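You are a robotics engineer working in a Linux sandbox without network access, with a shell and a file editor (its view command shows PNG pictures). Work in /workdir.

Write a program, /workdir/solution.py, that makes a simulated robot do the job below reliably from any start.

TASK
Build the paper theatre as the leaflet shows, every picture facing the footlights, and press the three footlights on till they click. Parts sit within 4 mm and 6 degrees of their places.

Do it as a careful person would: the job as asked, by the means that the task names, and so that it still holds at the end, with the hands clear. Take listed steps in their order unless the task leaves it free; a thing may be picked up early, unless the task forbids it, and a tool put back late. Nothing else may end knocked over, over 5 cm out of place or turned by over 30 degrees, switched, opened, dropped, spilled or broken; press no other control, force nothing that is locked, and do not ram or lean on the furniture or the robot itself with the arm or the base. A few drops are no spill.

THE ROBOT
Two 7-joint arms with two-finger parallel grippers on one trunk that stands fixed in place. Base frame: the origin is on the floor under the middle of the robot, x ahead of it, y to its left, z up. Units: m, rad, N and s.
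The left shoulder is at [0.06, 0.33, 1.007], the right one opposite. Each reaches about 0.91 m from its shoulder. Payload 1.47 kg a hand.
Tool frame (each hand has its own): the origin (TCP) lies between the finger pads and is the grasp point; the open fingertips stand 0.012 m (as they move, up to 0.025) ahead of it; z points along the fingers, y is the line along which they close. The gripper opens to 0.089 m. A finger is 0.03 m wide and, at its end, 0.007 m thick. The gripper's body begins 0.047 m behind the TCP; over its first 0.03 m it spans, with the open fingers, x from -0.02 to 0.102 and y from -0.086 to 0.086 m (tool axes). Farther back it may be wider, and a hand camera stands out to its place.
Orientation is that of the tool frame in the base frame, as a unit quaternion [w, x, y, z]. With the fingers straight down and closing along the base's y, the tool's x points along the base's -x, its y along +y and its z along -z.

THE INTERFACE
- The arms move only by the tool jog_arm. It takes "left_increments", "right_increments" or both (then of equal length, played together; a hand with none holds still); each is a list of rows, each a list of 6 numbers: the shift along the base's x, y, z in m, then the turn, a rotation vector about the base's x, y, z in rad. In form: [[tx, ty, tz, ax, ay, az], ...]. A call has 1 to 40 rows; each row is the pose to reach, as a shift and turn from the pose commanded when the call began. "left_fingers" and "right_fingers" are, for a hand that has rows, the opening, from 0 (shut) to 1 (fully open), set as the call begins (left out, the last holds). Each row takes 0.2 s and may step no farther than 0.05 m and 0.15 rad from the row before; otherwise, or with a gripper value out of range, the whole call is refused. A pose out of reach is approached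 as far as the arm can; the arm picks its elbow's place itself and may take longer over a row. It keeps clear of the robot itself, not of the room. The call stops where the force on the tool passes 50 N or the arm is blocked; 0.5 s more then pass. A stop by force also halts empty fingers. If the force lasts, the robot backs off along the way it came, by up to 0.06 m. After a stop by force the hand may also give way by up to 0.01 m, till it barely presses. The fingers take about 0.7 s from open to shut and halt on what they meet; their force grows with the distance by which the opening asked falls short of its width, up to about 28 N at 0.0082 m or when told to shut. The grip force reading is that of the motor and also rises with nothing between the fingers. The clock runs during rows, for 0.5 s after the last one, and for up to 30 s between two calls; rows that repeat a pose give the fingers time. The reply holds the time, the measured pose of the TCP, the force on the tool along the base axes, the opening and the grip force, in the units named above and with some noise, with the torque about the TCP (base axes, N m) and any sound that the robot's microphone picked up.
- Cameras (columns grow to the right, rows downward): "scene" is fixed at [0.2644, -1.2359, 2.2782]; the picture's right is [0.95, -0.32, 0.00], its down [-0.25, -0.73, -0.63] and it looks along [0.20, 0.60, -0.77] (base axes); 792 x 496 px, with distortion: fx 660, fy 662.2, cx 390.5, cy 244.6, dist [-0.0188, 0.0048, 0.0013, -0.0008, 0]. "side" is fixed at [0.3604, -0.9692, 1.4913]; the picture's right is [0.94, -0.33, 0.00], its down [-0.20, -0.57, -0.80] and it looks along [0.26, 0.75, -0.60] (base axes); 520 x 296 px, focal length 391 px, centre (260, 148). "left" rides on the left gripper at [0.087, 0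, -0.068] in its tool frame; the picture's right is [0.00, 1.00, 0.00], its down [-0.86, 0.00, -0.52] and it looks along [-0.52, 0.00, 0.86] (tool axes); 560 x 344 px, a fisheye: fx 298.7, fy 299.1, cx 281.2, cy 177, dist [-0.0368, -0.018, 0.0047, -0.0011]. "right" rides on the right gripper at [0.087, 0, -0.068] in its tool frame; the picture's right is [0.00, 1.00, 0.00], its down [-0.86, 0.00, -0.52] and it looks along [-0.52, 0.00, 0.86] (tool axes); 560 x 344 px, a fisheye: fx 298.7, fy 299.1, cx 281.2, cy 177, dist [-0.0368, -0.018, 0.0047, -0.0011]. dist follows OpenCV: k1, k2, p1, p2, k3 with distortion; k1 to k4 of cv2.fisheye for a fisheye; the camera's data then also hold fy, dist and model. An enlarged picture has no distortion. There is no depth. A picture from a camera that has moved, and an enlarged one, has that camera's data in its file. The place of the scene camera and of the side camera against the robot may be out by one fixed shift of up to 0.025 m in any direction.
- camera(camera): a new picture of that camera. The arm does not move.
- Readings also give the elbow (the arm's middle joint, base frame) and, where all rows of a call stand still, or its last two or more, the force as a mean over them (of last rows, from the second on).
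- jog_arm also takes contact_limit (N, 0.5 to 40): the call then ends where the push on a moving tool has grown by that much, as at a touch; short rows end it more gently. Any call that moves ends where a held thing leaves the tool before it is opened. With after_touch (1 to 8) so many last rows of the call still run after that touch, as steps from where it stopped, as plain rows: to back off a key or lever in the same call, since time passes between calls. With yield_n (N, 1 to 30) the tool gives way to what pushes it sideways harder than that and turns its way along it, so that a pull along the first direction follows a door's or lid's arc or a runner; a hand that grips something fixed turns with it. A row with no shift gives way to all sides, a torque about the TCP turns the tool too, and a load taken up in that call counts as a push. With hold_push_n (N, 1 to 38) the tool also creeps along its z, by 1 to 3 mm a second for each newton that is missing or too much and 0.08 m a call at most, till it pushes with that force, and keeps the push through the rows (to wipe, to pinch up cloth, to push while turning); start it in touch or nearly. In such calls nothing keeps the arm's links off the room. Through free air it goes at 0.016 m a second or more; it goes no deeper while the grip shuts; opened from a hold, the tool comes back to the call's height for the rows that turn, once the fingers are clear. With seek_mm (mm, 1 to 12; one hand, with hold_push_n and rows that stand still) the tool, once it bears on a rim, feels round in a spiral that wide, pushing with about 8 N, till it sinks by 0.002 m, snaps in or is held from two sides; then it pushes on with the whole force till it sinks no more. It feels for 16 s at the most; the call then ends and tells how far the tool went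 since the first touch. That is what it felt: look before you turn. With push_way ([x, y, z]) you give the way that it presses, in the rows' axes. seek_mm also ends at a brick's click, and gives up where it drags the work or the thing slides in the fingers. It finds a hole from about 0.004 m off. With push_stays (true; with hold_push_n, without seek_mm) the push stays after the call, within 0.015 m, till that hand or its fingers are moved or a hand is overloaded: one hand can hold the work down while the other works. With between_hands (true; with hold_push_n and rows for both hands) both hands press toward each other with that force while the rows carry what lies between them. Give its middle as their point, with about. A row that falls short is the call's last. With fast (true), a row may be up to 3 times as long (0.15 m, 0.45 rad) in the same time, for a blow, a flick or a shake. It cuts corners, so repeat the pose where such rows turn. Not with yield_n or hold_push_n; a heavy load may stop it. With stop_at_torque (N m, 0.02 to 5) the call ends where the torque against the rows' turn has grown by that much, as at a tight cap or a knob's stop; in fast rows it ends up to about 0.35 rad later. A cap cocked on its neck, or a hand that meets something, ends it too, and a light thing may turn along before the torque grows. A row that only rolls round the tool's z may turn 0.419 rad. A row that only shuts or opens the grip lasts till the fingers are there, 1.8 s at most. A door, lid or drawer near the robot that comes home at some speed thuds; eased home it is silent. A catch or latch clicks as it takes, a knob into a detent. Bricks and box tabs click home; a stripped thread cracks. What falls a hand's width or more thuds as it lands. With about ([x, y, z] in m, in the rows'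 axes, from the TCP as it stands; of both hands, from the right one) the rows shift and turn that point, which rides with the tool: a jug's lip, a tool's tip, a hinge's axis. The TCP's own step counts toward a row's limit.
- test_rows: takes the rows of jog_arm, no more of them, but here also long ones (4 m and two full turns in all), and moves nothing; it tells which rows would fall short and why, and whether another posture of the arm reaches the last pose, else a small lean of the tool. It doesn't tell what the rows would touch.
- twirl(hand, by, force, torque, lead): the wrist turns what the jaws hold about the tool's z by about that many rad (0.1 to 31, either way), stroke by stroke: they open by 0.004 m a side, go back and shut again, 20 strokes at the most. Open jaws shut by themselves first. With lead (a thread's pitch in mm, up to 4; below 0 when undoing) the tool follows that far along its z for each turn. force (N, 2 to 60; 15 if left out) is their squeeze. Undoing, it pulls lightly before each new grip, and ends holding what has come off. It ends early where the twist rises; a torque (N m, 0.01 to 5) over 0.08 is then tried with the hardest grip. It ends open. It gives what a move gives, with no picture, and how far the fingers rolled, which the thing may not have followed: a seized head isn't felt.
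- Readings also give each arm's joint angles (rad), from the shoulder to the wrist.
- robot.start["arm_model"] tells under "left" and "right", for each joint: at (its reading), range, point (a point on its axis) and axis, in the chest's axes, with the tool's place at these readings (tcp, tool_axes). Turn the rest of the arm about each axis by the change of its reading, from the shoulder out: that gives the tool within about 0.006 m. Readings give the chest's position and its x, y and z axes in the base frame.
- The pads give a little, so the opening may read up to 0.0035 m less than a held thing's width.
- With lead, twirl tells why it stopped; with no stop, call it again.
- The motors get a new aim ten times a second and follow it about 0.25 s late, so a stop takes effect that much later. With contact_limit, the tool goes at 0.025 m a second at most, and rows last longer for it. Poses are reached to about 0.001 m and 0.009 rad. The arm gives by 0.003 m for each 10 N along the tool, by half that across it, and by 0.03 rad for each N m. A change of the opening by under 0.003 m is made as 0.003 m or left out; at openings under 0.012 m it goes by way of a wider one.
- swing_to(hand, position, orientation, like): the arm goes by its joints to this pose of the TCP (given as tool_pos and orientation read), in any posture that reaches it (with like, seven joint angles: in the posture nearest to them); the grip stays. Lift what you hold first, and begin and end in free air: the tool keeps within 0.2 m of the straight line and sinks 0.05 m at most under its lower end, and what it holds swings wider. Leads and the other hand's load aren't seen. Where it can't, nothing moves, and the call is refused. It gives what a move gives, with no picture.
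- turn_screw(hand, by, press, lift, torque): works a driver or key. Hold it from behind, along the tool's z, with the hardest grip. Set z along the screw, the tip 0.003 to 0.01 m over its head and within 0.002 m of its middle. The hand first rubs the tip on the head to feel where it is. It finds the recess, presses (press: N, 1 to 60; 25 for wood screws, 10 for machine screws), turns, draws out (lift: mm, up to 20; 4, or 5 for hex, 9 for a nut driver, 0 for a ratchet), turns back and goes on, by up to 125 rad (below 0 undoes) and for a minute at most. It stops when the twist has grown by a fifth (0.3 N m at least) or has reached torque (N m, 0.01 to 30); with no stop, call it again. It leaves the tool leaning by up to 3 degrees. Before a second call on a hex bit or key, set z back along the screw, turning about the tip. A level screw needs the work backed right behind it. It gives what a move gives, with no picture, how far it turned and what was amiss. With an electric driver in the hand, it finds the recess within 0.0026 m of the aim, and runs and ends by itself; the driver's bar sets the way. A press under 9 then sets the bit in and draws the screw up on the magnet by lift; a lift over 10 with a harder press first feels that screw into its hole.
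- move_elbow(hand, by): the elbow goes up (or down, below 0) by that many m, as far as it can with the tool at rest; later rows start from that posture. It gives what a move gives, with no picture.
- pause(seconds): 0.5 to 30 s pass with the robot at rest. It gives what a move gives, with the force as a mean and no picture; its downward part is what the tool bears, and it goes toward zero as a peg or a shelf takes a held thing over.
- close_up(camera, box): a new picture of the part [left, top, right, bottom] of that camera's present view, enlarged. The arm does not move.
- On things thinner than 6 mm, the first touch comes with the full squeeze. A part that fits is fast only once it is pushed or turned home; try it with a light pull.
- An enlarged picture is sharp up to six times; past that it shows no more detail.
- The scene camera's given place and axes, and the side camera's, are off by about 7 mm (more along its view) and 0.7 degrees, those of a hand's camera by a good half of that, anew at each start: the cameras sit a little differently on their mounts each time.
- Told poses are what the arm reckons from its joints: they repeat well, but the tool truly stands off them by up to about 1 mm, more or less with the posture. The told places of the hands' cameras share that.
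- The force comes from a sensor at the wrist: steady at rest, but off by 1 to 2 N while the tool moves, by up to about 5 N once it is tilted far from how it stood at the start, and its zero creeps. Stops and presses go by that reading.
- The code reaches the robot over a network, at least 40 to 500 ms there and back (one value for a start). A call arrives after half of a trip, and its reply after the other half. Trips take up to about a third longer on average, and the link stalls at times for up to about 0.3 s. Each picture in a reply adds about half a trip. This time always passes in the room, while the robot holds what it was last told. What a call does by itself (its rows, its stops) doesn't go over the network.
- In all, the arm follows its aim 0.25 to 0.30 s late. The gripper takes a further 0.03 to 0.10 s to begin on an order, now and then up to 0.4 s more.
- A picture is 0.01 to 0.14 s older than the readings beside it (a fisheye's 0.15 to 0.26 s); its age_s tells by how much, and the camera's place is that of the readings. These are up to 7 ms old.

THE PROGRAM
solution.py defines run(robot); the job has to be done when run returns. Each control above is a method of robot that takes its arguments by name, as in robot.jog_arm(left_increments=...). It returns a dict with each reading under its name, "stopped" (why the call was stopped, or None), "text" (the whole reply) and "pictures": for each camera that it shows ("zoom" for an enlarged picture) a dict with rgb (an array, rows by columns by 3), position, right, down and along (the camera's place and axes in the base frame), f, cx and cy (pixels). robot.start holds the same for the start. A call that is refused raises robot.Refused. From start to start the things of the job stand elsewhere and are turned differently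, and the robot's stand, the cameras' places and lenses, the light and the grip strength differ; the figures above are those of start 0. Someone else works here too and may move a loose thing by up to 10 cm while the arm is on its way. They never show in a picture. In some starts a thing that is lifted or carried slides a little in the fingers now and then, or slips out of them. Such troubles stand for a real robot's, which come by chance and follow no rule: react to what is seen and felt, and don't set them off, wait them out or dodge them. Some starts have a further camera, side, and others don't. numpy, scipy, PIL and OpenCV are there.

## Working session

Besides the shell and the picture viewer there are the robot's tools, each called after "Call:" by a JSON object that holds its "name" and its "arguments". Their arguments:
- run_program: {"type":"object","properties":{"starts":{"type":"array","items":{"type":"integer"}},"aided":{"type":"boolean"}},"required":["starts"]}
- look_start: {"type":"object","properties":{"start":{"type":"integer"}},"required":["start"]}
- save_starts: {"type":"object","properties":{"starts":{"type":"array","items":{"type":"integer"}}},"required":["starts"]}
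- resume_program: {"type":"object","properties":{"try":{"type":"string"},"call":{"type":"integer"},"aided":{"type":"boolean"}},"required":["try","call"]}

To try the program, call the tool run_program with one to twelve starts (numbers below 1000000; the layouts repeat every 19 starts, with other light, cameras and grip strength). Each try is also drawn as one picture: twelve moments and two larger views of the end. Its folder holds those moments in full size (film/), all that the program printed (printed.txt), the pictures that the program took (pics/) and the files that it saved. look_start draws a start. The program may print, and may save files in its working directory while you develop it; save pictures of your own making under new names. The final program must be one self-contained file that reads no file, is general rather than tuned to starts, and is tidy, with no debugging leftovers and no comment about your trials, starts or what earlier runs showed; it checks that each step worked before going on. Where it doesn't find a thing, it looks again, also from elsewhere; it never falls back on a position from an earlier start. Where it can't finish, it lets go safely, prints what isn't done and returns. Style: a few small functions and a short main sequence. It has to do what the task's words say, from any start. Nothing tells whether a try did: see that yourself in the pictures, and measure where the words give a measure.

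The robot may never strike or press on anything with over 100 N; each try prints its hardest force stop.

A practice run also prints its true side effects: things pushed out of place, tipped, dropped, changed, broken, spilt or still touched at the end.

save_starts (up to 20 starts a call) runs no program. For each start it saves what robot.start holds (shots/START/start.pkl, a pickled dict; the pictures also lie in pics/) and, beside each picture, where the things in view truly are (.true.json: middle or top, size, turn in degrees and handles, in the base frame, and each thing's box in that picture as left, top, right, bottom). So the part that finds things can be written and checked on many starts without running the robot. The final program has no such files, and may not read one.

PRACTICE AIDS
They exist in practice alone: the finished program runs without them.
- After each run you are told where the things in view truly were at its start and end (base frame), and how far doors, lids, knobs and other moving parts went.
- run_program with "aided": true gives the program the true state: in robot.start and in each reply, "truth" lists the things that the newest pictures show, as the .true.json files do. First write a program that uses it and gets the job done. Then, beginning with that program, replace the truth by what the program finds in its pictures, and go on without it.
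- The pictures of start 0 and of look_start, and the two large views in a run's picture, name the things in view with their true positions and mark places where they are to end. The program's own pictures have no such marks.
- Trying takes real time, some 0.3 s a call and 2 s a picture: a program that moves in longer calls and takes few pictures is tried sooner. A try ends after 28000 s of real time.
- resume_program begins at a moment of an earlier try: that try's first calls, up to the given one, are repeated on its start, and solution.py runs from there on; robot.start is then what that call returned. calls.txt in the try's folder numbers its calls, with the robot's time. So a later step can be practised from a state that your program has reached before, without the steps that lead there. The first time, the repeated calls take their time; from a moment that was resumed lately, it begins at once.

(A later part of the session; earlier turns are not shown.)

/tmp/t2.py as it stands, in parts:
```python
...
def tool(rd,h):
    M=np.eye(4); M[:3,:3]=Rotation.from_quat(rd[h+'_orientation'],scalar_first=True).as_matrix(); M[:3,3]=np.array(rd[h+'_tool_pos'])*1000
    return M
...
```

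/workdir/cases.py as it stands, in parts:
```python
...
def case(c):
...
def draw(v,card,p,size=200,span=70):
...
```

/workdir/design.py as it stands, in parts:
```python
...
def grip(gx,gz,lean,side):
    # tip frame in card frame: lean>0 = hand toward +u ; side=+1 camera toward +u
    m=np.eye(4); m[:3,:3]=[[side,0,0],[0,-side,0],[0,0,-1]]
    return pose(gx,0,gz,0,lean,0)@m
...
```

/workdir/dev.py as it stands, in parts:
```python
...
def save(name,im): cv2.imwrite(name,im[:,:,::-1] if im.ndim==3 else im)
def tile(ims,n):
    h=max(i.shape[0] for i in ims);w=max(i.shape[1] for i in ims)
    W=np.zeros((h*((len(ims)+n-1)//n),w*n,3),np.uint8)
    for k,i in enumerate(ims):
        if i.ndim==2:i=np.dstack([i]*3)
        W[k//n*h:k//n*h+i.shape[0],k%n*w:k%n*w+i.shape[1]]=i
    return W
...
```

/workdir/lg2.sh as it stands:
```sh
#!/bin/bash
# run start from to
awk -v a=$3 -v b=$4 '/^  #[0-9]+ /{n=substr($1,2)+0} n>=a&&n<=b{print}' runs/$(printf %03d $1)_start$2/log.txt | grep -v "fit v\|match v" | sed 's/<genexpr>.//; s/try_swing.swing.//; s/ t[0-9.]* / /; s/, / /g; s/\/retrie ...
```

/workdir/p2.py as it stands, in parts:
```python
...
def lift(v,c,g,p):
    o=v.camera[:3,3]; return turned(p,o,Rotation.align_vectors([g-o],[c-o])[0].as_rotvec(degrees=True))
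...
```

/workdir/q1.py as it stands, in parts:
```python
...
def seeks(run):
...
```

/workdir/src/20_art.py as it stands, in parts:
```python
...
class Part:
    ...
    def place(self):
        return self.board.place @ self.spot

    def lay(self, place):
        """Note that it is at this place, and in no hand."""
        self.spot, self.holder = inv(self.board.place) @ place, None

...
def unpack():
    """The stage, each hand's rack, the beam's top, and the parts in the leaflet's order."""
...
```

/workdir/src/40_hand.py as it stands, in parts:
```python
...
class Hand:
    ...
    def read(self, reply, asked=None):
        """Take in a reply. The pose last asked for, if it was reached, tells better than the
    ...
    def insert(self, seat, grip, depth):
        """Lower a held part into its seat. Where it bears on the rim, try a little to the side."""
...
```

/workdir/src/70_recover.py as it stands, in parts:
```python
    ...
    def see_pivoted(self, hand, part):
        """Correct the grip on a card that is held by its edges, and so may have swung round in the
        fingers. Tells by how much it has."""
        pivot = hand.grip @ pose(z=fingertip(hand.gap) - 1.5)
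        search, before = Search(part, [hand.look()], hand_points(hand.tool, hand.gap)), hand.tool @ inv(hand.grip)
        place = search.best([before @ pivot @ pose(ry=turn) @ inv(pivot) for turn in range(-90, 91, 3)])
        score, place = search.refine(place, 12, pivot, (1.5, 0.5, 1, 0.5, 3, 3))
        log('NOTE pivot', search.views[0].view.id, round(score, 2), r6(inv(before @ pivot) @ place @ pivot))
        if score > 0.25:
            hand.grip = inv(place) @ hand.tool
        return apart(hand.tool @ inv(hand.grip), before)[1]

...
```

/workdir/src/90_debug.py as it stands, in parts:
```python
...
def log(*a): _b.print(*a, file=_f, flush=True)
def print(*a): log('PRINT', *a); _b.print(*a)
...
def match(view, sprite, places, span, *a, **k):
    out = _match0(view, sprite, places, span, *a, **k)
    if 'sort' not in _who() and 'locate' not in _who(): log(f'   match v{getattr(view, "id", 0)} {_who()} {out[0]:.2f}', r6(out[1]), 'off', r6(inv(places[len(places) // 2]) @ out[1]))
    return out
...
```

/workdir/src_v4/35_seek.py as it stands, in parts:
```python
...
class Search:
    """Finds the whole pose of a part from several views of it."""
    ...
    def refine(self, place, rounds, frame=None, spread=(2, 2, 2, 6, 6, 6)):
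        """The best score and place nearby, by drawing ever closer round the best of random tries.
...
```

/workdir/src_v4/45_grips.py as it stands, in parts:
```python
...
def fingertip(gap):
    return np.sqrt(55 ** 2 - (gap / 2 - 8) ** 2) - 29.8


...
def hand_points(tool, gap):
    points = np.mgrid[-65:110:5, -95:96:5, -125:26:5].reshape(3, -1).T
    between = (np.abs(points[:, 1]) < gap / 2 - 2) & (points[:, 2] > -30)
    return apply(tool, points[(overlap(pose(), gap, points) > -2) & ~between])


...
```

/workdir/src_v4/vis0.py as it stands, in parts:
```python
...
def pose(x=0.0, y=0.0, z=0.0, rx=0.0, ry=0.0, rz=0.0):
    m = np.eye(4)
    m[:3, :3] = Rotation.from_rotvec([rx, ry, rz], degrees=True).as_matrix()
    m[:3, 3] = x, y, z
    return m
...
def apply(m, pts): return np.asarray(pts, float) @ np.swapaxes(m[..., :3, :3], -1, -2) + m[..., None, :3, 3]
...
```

```bash
cd /workdir; cat > q3.py <<'E'
from q1 import *
def load(run,start,name,n=0):
    c=[c for c in seeks(run) if c['start']==start and c['name']==name and c['n']==n][0]
    job,part,views,near,t=case(dict(c,call=c['ck']))
    for l in open(f'/workdir/runs/{run:03d}_start{start}/log.txt'):
        m=re.match(r'   fit v(\d+) (.*) from (\[.*\]) moved (\[.*\])',l)
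        if m and int(m[1])<c['views'][0] and abs(eval(m[4])[2])<1e-6:
            for b in (job.stage,*job.racks.values()):
                if b.name==m[2]: b.place=pose(*eval(m[3]))@pose(*eval(m[4]))
    part.home=part.spot; part.lay(pose(*c['found']))
    return job,part,views,t,c
def sheet(run,cs,ks=(0,2,4,5),size=300):
    ims=[]
    for a in cs:
        job,part,views,t,c=load(run,*a); print(a,'err',None if t is None else np.round(apply(part.place,part.mid)-t,1),'slope',np.degrees(np.arccos(abs(part.place[2,1]))).round())
        ims+=[np.clip(draw(views[k],part,part.place,size,max(50,0.5*norm(part.sprite.high-part.sprite.low)))*1.25,0,255).astype(np.uint8) for k in ks]
    save('v/a.png',tile(ims,len(ks)))
E
python3 - <<'E'
from q3 import *
sheet(53,[(7,'backdrop'),(7,'right pillar'),(11,'left pine')],size=320)
E
./lg2.sh 53 7 86 94; ./lg2.sh 53 7 555 561
```

```text
(7, 'backdrop') err [ 0.2 -1.  -2.7] slope 84.0
(7, 'right pillar') err [ 0.6  0.6 -1.1] slope 86.0
(11, 'left pine') err [-0.1 -0.4  0.3] slope 11.0
  #86 l pick n17 at [769.3 260.3 948.9] e [0.4 -0.4 0.5 -0.4 0.1 -0.2] F [-0.3 0.2 0.0] gap 60.5 0.1 
  #87 view 25 l still_there/pick (560 560)
  #88 l fingers/grasp/pick n2 at [769.1 260.4 948.4] e [0.1 -0.2 -0.1 -0.3 0.1 -0.1] F [-0.2 0.1 0.2] gap 22.4 0.1 
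  #89 l grasp/pick n2 at [771.8 261.6 918.5] e [-0.0 -0.6 0.6 0.0 -0.1 -0.0] F [-0.2 0.0 0.7] gap 22.4 0.1 
  #90 l grasp/pick n2 at [773.0 262.0 885.6] e [-0.1 -0.3 -0.3 -0.1 -0.2 -0.2] F [-0.3 0.2 0.2] gap 22.4 0.3 
GRIP backdrop [0.5 0.12 -0.29 0.41 -0.1 -0.09]
  #91 l fingers/shut/grasp/pick n2 at [773.0 261.9 885.5] e [-0.1 -0.3 -0.3 -0.1 -0.1 -0.2] F [-0.2 0.1 0.3] gap 2.8 25.2 
  #92 l pick n5 at [772.9 262.1 902.8] e [0.6 0.2 -0.7 -0.0 0.3 -0.2] F [-0.2 0.2 -0.2] gap 2.8 25.1 
  #93 l pick n5 at [759.8 263.1 1057.8] e [0.8 0.3 -11.6 0.0 0.6 -0.1] F [-0.1 0.4 -0.2] gap 0.0 21.6 stopped in row 4 (
     TEXT stopped in row 4 (left hand): the held thing left the tool; the commanded pose is now the measured one
PRINT Trouble with the backdrop: stopped in row 4 (left hand): the held thing left the tool; the commanded pose is now the measured one
  #94 r hands_up/take_stock n9 at [414.6 -126.7 1070.2] e [-0.2 0.4 0.6 0.1 -0.0 0.0] F [0.6 0.3 0.1] gap 0.0 22.5 
  #555 l aim/watch/pick n17 at [414.1 75.7 966.5] e [-0.3 -0.4 -0.0 0.1 0.2 -0.0] F [-0.2 -0.4 -0.2] gap 0.0 23.2 
  #556 r pick n17 at [752.6 -229.5 953.4] e [0.1 0.0 -0.6 -0.0 0.2 -0.2] F [0.6 -0.4 0.4] gap 59.9 0.2 
  #557 view 117 r still_there/pick (560 560)
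  #558 r fingers/grasp/pick n2 at [752.7 -229.2 953.9] e [0.2 0.3 0.1 -0.0 0.1 -0.1] F [0.8 0.0 0.8] gap 22.1 0.1 
  #559 r grasp/pick n2 at [755.3 -229.0 931.6] e [-0.1 -0.0 -0.4 -0.0 -0.2 0.2] F [1.2 -0.1 1.1] gap 22.1 0.1 
  #560 r grasp/pick n2 at [757.7 -228.1 915.9] e [-0.8 0.4 23.8 -0.2 -1.2 0.3] F [0.9 -0.7 2.5] gap 22.4 0.1 stopped in row 1 (
GRIP right pillar [0.01 2.03 23.93 2.02 -0.11 0.26]
PRINT Trouble with the right pillar: the hand did not get down to the right pillar
  #561 r hands_up/take_stock n9 at [756.3 -228.5 1069.1] e [-1.4 -0.4 -0.5 0.3 0.6 -0.1] F [0.4 -0.3 0.7] gap 22.1 0.1 
```

View /workdir/v/a.png

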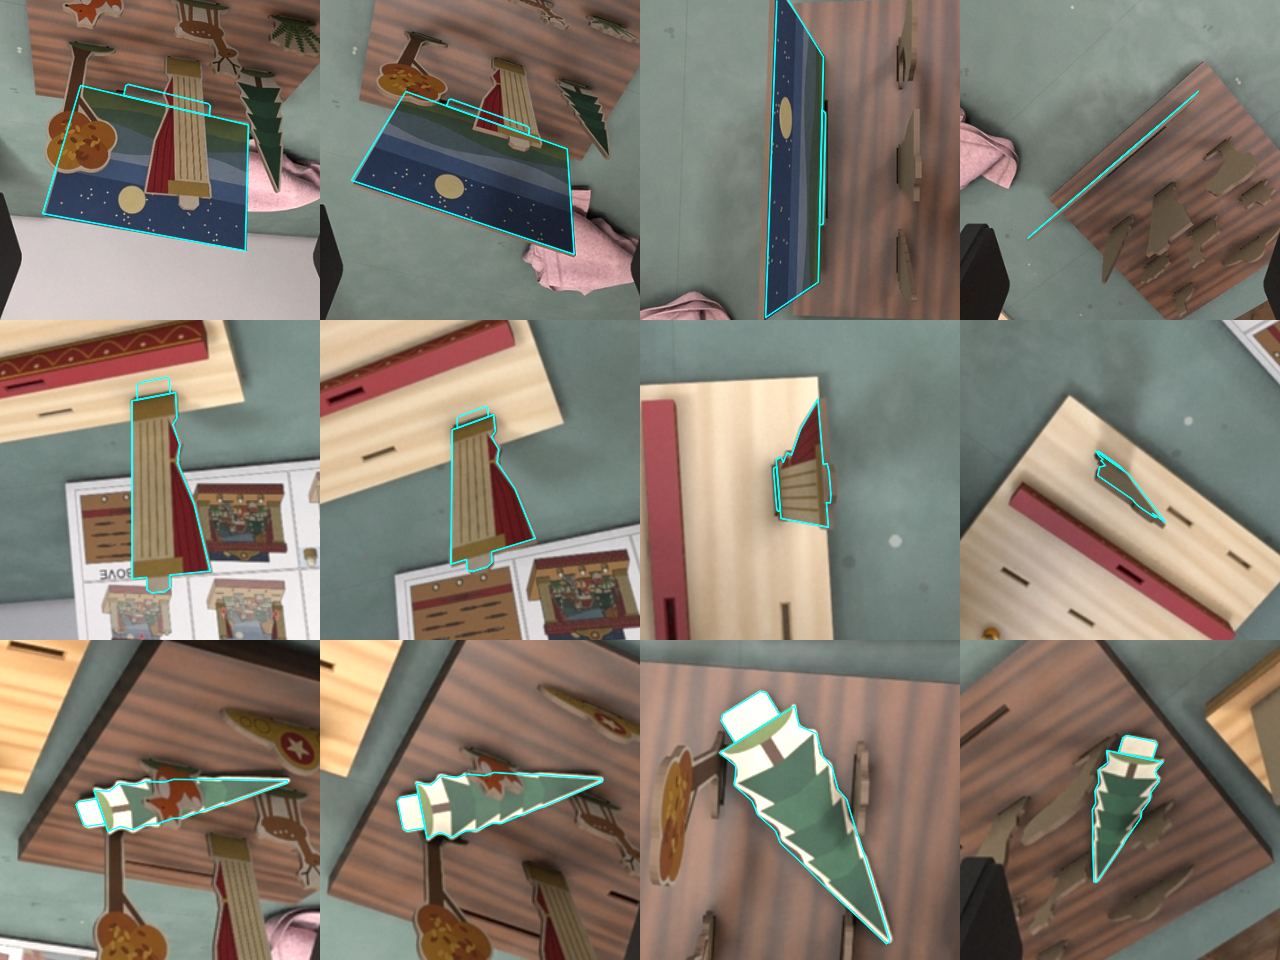

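```bash
cd /workdir; python3 - <<'E'
import re,glob
for f in sorted(glob.glob('runs/053_*/log.txt')):
    L=open(f).read().split('\n'); s=f.split('start')[1].split('/')[0]
    for i,l in enumerate(L):
        if l.startswith('====='): name=' '.join(l.split()[1:-1])
        if l.startswith('NOTE take') and int(l.split()[-3])>17:
            out=[]; app=None; lift=[]
            for m in L[i+1:i+80]:
                if m.startswith(('PRINT','NOTE')) or ' swing ' in m: break
                g=re.search(r'at (\[.*?\]) e (\[.*?\]) F (\[.*?\]) gap ([\d.]+) ([\d.]+) q \[.*?\] ?(.*)',m)
                if not g: continue
                if 'shut' in m: out.append((float(g[4]),float(g[5]),eval(g[3])[2],eval(g[1])[2]))
                elif out: lift.append(f'{g[4]}/{g[5]}'+('!' if g[6] else ''))
                else: app=g
            e=eval(app[2])[:3]
            print(s,name,'w',l.split()[-3],'dn',l.split()[-1],'short %.1f'%(sum(x*x for x in e)**.5),'Fz',eval(app[3])[2],'z %.1f>%.1f'%(eval(app[1])[2],out[-1][3]),'|',' '.join('%.1f/%.1f/%.0f'%o[:3] for o in out[1::2][-5:]),'| lift',*lift,'MISS' if not lift else '')
E
python3 - <<'E'
import sys; sys.path.insert(0,'/workdir')
from q3 import *
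sheet(53,[(16,'fox'),(6,'deer'),(14,'left pillar'),(18,'right oak')],ks=(0,2,3,4,5),size=250)
E
```

```text
14 left pillar w 36 dn -0.83 short 7.2 Fz 0.0 z 787.2>787.9 | 33.7/0.1/2 31.7/0.4/2 30.7/0.9/1 28.7/0.1/3 28.4/1.3/4 | lift MISS
14 left pillar w 38 dn -0.82 short 5.2 Fz 0.5 z 786.3>788.1 | 37.0/1.1/2 34.3/0.4/3 32.7/1.6/3 31.7/1.8/4 31.7/5.9/4 | lift 28.7/0.0! 
16 fox w 56 dn -0.92 short 6.9 Fz 1.3 z 793.4>796.7 | 53.6/0.1/3 52.9/0.3/4 51.1/0.4/5 49.7/0.9/5 48.2/0.1/1 | lift MISS
16 fox w 56 dn -0.92 short 6.7 Fz 1.1 z 793.3>796.0 | 54.0/0.6/3 51.8/0.1/4 50.8/0.0/1 50.0/0.1/0 47.9/0.0/1 | lift MISS
18 cottage w 56 dn -0.98 short 2.5 Fz 0.8 z 779.3>781.1 | 61.1/0.2/3 60.1/1.2/5 57.8/0.3/1 56.8/0.3/1 56.8/4.3/2 | lift 56.8/4.2 56.8/3.9 
18 deer w 50 dn -1.0 short 6.6 Fz 0.7 z 779.8>783.1 | 47.2/0.0/2 45.2/0.0/3 43.2/0.8/4 43.2/1.3/4 42.9/6.6/5 | lift 42.9/5.6 40.3/0.1! 
18 right oak w 48 dn -0.92 short 6.7 Fz 1.0 z 795.2>797.0 | 45.5/0.8/2 42.9/4.9/3 43.2/2.1/2 43.2/3.8/3 41.3/3.6/3 | lift MISS
18 right oak w 51 dn -0.92 short 5.1 Fz 2.3 z 793.3>795.9 | 54.5/0.8/4 52.8/0.7/5 51.2/1.2/1 49.5/1.1/1 49.2/4.2/1 | lift 49.2/3.3 49.2/3.6 
18 right pillar w 34 dn -0.99 short 4.8 Fz 0.5 z 804.6>805.5 | 38.3/0.2/1 37.6/0.7/2 35.6/0.7/3 34.3/1.1/3 34.3/4.6/3 | lift 34.3/4.9 34.3/4.2 
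2 hare w 35 dn -1.0 short 4.0 Fz 0.3 z 793.1>794.7 | 32.0/0.7/3 29.9/0.9/2 28.6/1.2/3 27.5/0.5/4 26.5/0.1/-0 | lift MISS
2 hare w 32 dn -1.0 short 4.3 Fz 0.4 z 793.6>794.9 | 30.9/0.7/2 29.2/0.6/3 27.5/1.5/3 27.2/1.8/3 27.2/6.9/0 | lift 27.2/6.5 27.2/7.0 
4 right pine w 36 dn -0.87 short 5.5 Fz 1.3 z 790.8>790.8 | 38.8/0.6/3 36.7/0.5/3 36.0/0.5/3 34.8/1.1/1 34.8/4.5/2 | lift 32.5/0.1! 
4 right pine w 36 dn -0.87 short 6.3 Fz 0.9 z 791.4>792.8 | 37.6/0.1/0 35.5/0.0/0 34.3/0.4/1 33.7/2.0/2 33.2/4.2/3 | lift 33.2/4.5 33.2/4.2 
4 fox w 33 dn -0.96 short 2.4 Fz 1.0 z 786.7>787.7 | 35.5/0.5/3 34.0/0.8/3 33.2/2.3/3 32.8/3.2/3 32.5/7.3/3 | lift 32.5/7.9 32.0/6.8 
6 deer w 66 dn -0.89 short 4.8 Fz 1.0 z 790.5>791.9 | 62.8/0.2/0 62.0/0.0/-0 60.1/0.3/0 58.8/0.7/1 57.2/0.7/2 | lift MISS
6 deer w 66 dn -0.89 short 5.0 Fz 0.5 z 790.8>792.5 | 63.6/1.1/4 62.4/0.0/-0 60.5/0.3/-0 59.2/0.0/-0 57.2/0.0/-0 | lift MISS
6 left pillar w 34 dn -0.99 short 7.4 Fz -0.2 z 790.2>791.2 | 38.7/1.1/2 38.0/0.1/2 36.0/1.4/2 35.6/2.8/2 35.2/4.6/3 | lift 35.2/4.7 35.2/4.8 
7 right oak w 18 dn -1.0 short 4.6 Fz 0.8 z 783.5>783.6 | 16.8/0.2/0 15.1/0.1/1 14.3/0.0/0 14.0/3.5/0 14.0/8.5/0 | lift 14.0/8.0 14.0/8.4 
7 right pillar w 36 dn -0.95 short 0.7 Fz 1.4 z 827.9>828.3 | 38.9/0.1/1 37.5/0.0/1 36.7/0.3/2 36.1/2.8/1 36.1/8.7/1 | lift 32.8/2.3! 
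8 fox w 45 dn -1.0 short 7.2 Fz 0.9 z 780.3>781.7 | 50.3/0.8/3 50.0/1.6/5 47.7/0.3/1 46.2/1.5/1 46.2/4.1/0 | lift 46.2/4.0 46.2/4.2 
(16, 'fox') err [ 0.2 -0.4  0.9] slope 2.0
(6, 'deer') err [ 0.2 -1.4 -0.7] slope 16.0
(14, 'left pillar') err [-0.4  0.6  0.6] slope 11.0
(18, 'right oak') err [0.1 0.4 0.6] slope 1.0
```

View /workdir/v/a.png

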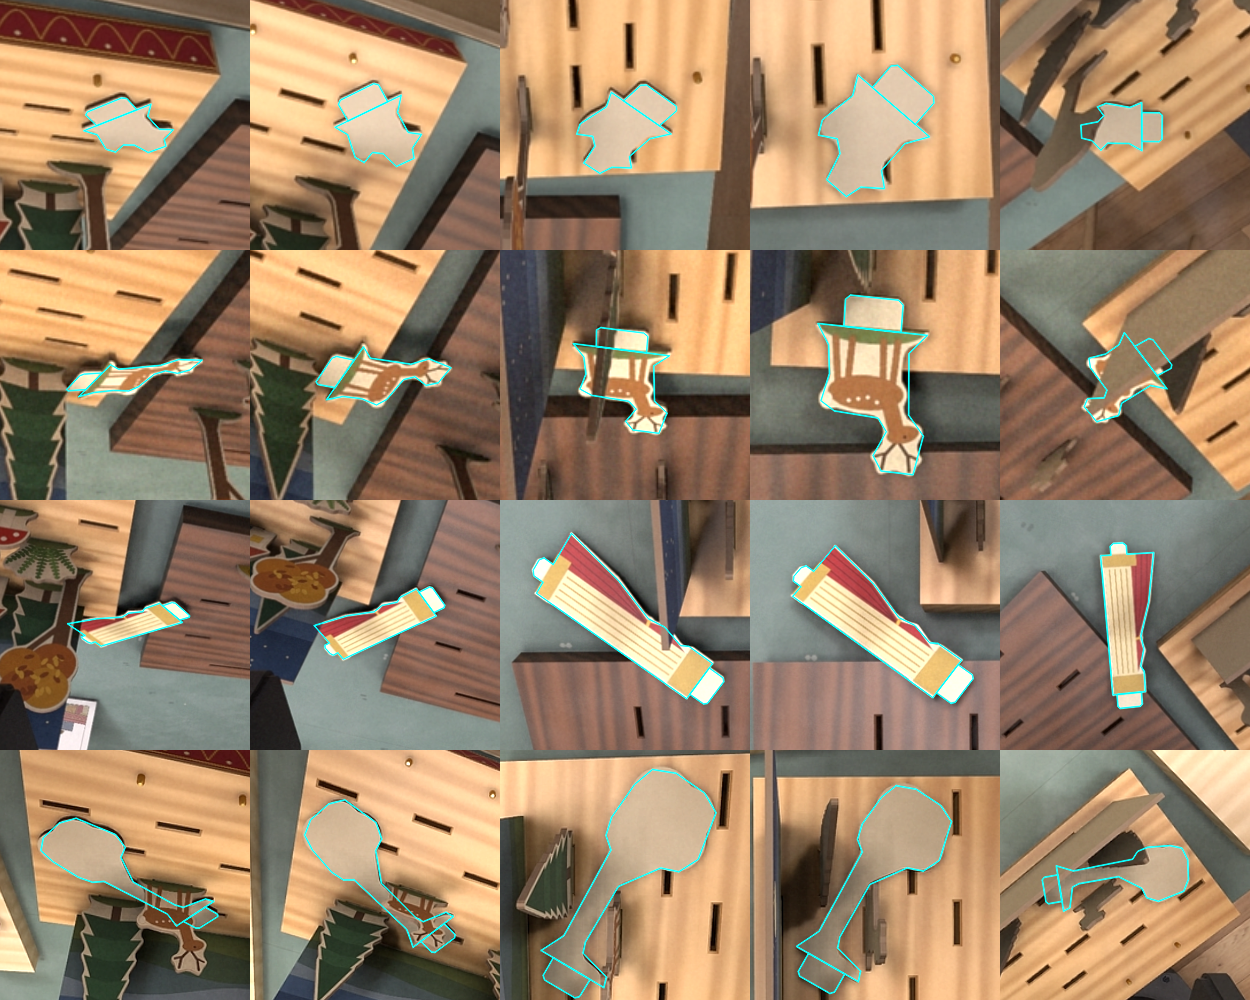

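```bash
cd /workdir; grep -h "NOTE pivot\|NOTE take\|NOTE over\|NOTE met\|shut/hand_over" runs/053_start18/log.txt | head -10 | sed 's/ at .* F/ F/; s/ q .*//' | cut -c1-130; echo;  grep -h "NOTE pivot\|NOTE take\|NOTE over\|NOTE met\|shut/hand_over" runs/053_start7/log.txt | head -9 | sed 's/ at .* F/ F/; s/ q .*//'| cut -c1-130; python3 - <<'E'
from q3 import *
ims=[]
for s in (18,7,2,4,6,8):
    ids=[int(l.split()[2]) for l in open(f'runs/053_start{s}/log.txt') if l.startswith('NOTE pivot')]
    for n in ids[:2] if s==7 else ids[:2]+ids[3:]:
        im=np.clip(V(53,s,n).picture['rgb'][44:,130:430]*1.3,0,255).astype(np.uint8).copy(); cv2.putText(im,f'{s}:{n}',(4,18),0,0.6,(255,255,0),2); ims.append(im)
save('v/a.png',tile(ims,4))
E
```

```text
NOTE take right [ -2.  16.  23.  43.  64. -87.] 56 down -0.98
NOTE over left [  6.   0. -23.   0. -15.   0.] z [ 0.6  0.6 -0.6] [ 0.4 -0.6 -0.7]
NOTE pivot 38 0.29 [-10.28, -3.1, 1.85, -8.61, 58.0, -17.98]
NOTE over left [-39.   0.  48.   0.  90.   0.] z [ 0.1  0.8 -0.6] [ 0.4 -0.6 -0.6]
NOTE pivot 39 0.06 [8.08, -0.21, -3.05, -0.19, 3.25, -1.23]
NOTE met [-0.11, -0.28, -0.05]
  #167 t440.8 l fingers/shut/hand_over/retrieve n2 F [-0.2, 1.0, 1.0] gap 0.0 22.4
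  #168 t442.4 l fingers/shut/hand_over/retrieve n2 F [-0.3, 1.2, 1.3] gap 18.8 0.0
NOTE over left [-39.   0.  48.   0.  90.   0.] z [ 0.1  0.8 -0.6] [ 0.4 -0.6 -0.7]
NOTE pivot 41 0.05 [3.76, 0.42, 0.84, 2.44, 0.18, 5.1]

NOTE take left [  5. -24.  44. -69.  69.  69.] 18 down -1.0
NOTE over right [ 35.   0.  83.   0. -60.   0.] z [ 0.4 -0.8 -0.5] [ 0.3  0.7 -0.7]
NOTE pivot 79 0.36 [-8.4, 2.83, 4.32, -3.48, -67.02, 5.1]
NOTE over right [ 30.   0.  16.   0. -60.   0.] z [ 0.3 -0.8 -0.5] [ 0.2  0.9 -0.3]
NOTE pivot 80 0.36 [-1.17, -0.4, 0.04, -0.79, -0.86, -2.64]
NOTE met [-0.11, -0.27, -0.04]
  #354 t811.9 r fingers/shut/hand_over/retrieve n2 F [1.2, -0.8, 1.1] gap 0.0 22.4
  #355 t813.2 r fingers/shut/hand_over/retrieve n2 F [1.1, -0.7, 1.2] gap 18.8 0.0
NOTE over right [ 30.   0.  16.   0. -60.   0.] z [ 0.3 -0.8 -0.5] [ 0.2  0.9 -0.3]
```

View /workdir/v/a.png

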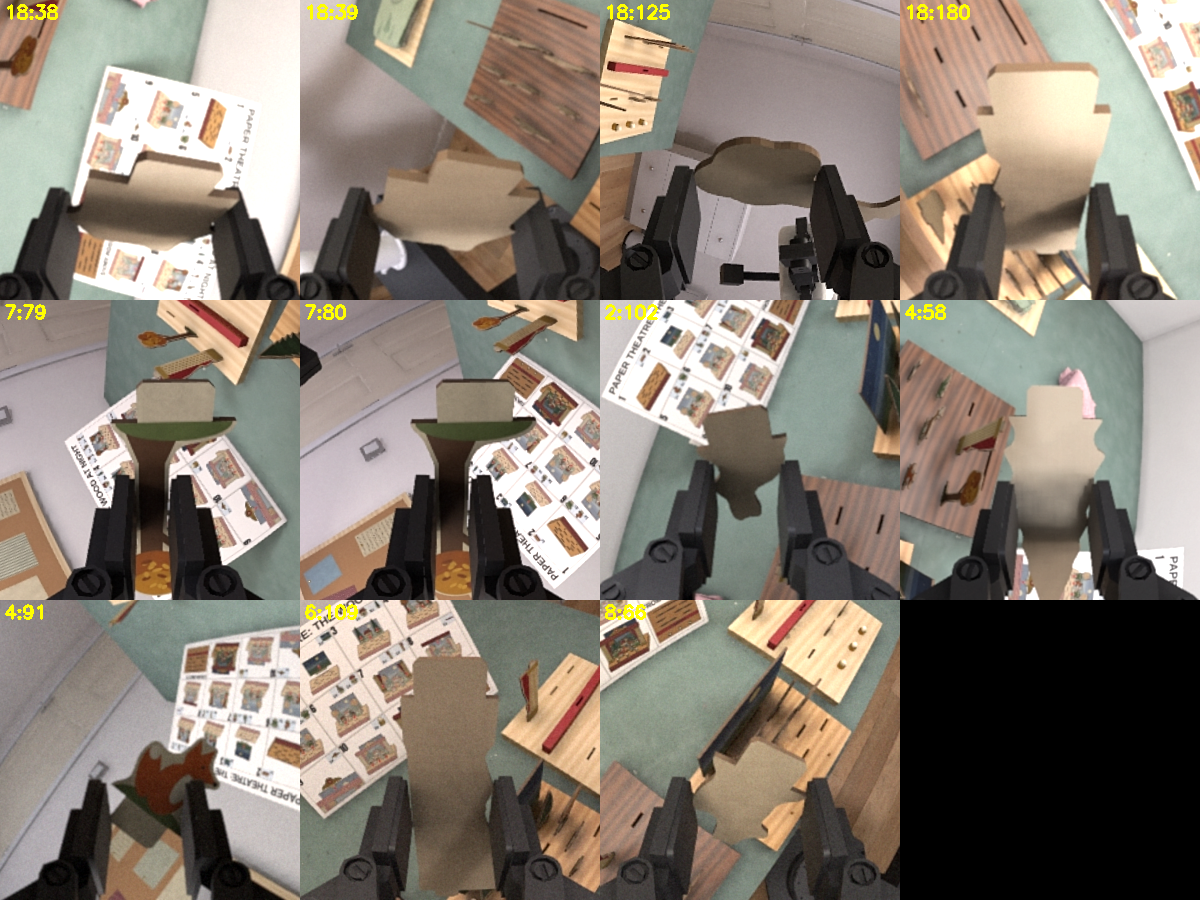

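```bash
cd /workdir; grep -H "NOTE pivot" runs/0[34]*/log.txt runs/05[012]*/log.txt | cut -c6-110; python3 - <<'E'
from q3 import *
parts={p.name:p for p in unpack()[3]}
for f in sorted(glob.glob('runs/05[23]_*/log.txt')+glob.glob('runs/03[456]_*/log.txt')):
    run=int(f[5:8]); s=int(f.split('start')[1].split('/')[0]); grip=None
    for l in open(f):
        if l.startswith('====='): part=parts[' '.join(l.split()[1:-1])]
        if l.startswith('NOTE take'): grip=pose(*map(float,re.search(r'\[(.*)\]',l)[1].split()))
        g=re.search(r'take.* gap ([\d.]+)',l)
        if g: gap=float(g[1])
        if l.startswith('NOTE pivot') and grip is not None:
            v=V(run,s,int(l.split()[2])); tool=v.d['tool']; pivot=grip@pose(z=fingertip(gap)-1.5); before=tool@inv(grip)
            se=Search(part,[v],hand_points(tool,gap))
            sc=[se.refine(before@pivot@pose(ry=t)@inv(pivot),8,pivot,(1,0.5,0.5,0.5,1.5,3))[0] for t in range(-75,76,15)]
            print(run,s,part.name,' '.join('%3d'%(100*x) for x in sc)); grip=None
E
```

```text
034_start14/log.txt:NOTE pivot 36 0.27 [-0.97, 0.98, 0.51, -1.08, -3.18, 1.88]
034_start15/log.txt:NOTE pivot 44 0.41 [0.18, -0.18, -0.34, -0.02, -1.06, -0.14]
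034_start15/log.txt:NOTE pivot 114 0.45 [-1.96, -0.56, 2.69, 0.25, -1.31, 0.53]
034_start8/log.txt:NOTE pivot 58 0.22 [-2.21, -0.87, 1.52, -0.04, 4.11, -0.89]
046_start36/log.txt:NOTE pivot 35 0.58 [-4.63, -1.6, 4.91, 0.96, -3.74, 3.37]
051_start36/log.txt:NOTE pivot 10 0.58 [-5.15, -1.57, 5.47, 0.71, -4.08, 3.25]
052_start13/log.txt:NOTE pivot 192 0.57 [-2.56, -1.22, 3.96, 0.03, 0.9, 3.47]
052_start5/log.txt:NOTE pivot 41 0.0 [1.57, 0.55, 0.79, 2.14, -90.85, -3.04]
052_start9/log.txt:NOTE pivot 41 0.42 [-0.38, -1.05, 0.97, 0.01, -0.78, 0.68]
34 14 cottage  20  21  22  21  24  38  21  15   0   0  10
34 15 left pine  15  24  24  27  41  51  36  20   0   0   0
34 15 left fern  34  22  22  25  54  55  51  28   0   0   0
34 8 deer   7   4  -3   0   0  12   2 -11 -23 -25 -25
52 13 left pillar   0   0  28  29  51  57  55  23  25  20  19
52 5 left pine   0  -8  -1  -9  12  13  -8 -16 -14 -11   0
52 9 left pine  22  23  21  20  31  42  19   7   0   0   0
53 18 cottage  -1  -4  -1  -2   0  14   0   0  26  30  31
53 18 right oak  -4 -10  -6   0   6  27   0   0   0   0   0
53 18 right pillar  -4  -8  -9  -3   4   7   0   0   4   1   0
53 2 hare  27  32  26  21  28  44  38  13   0   7  12
53 4 right pine  14  11   9  19  22  27  24   8  16   0   0
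53 4 fox  16  33  40  51  54  54  54  50  37  30  33
53 6 left pillar   4   5   8  13  13  30  16  15   0   5   4
53 7 right oak  34  34  19  22  41  46  40  11   0   0 -15
53 8 fox  31  28  23  24  39  43  28  20   0   0   0
```

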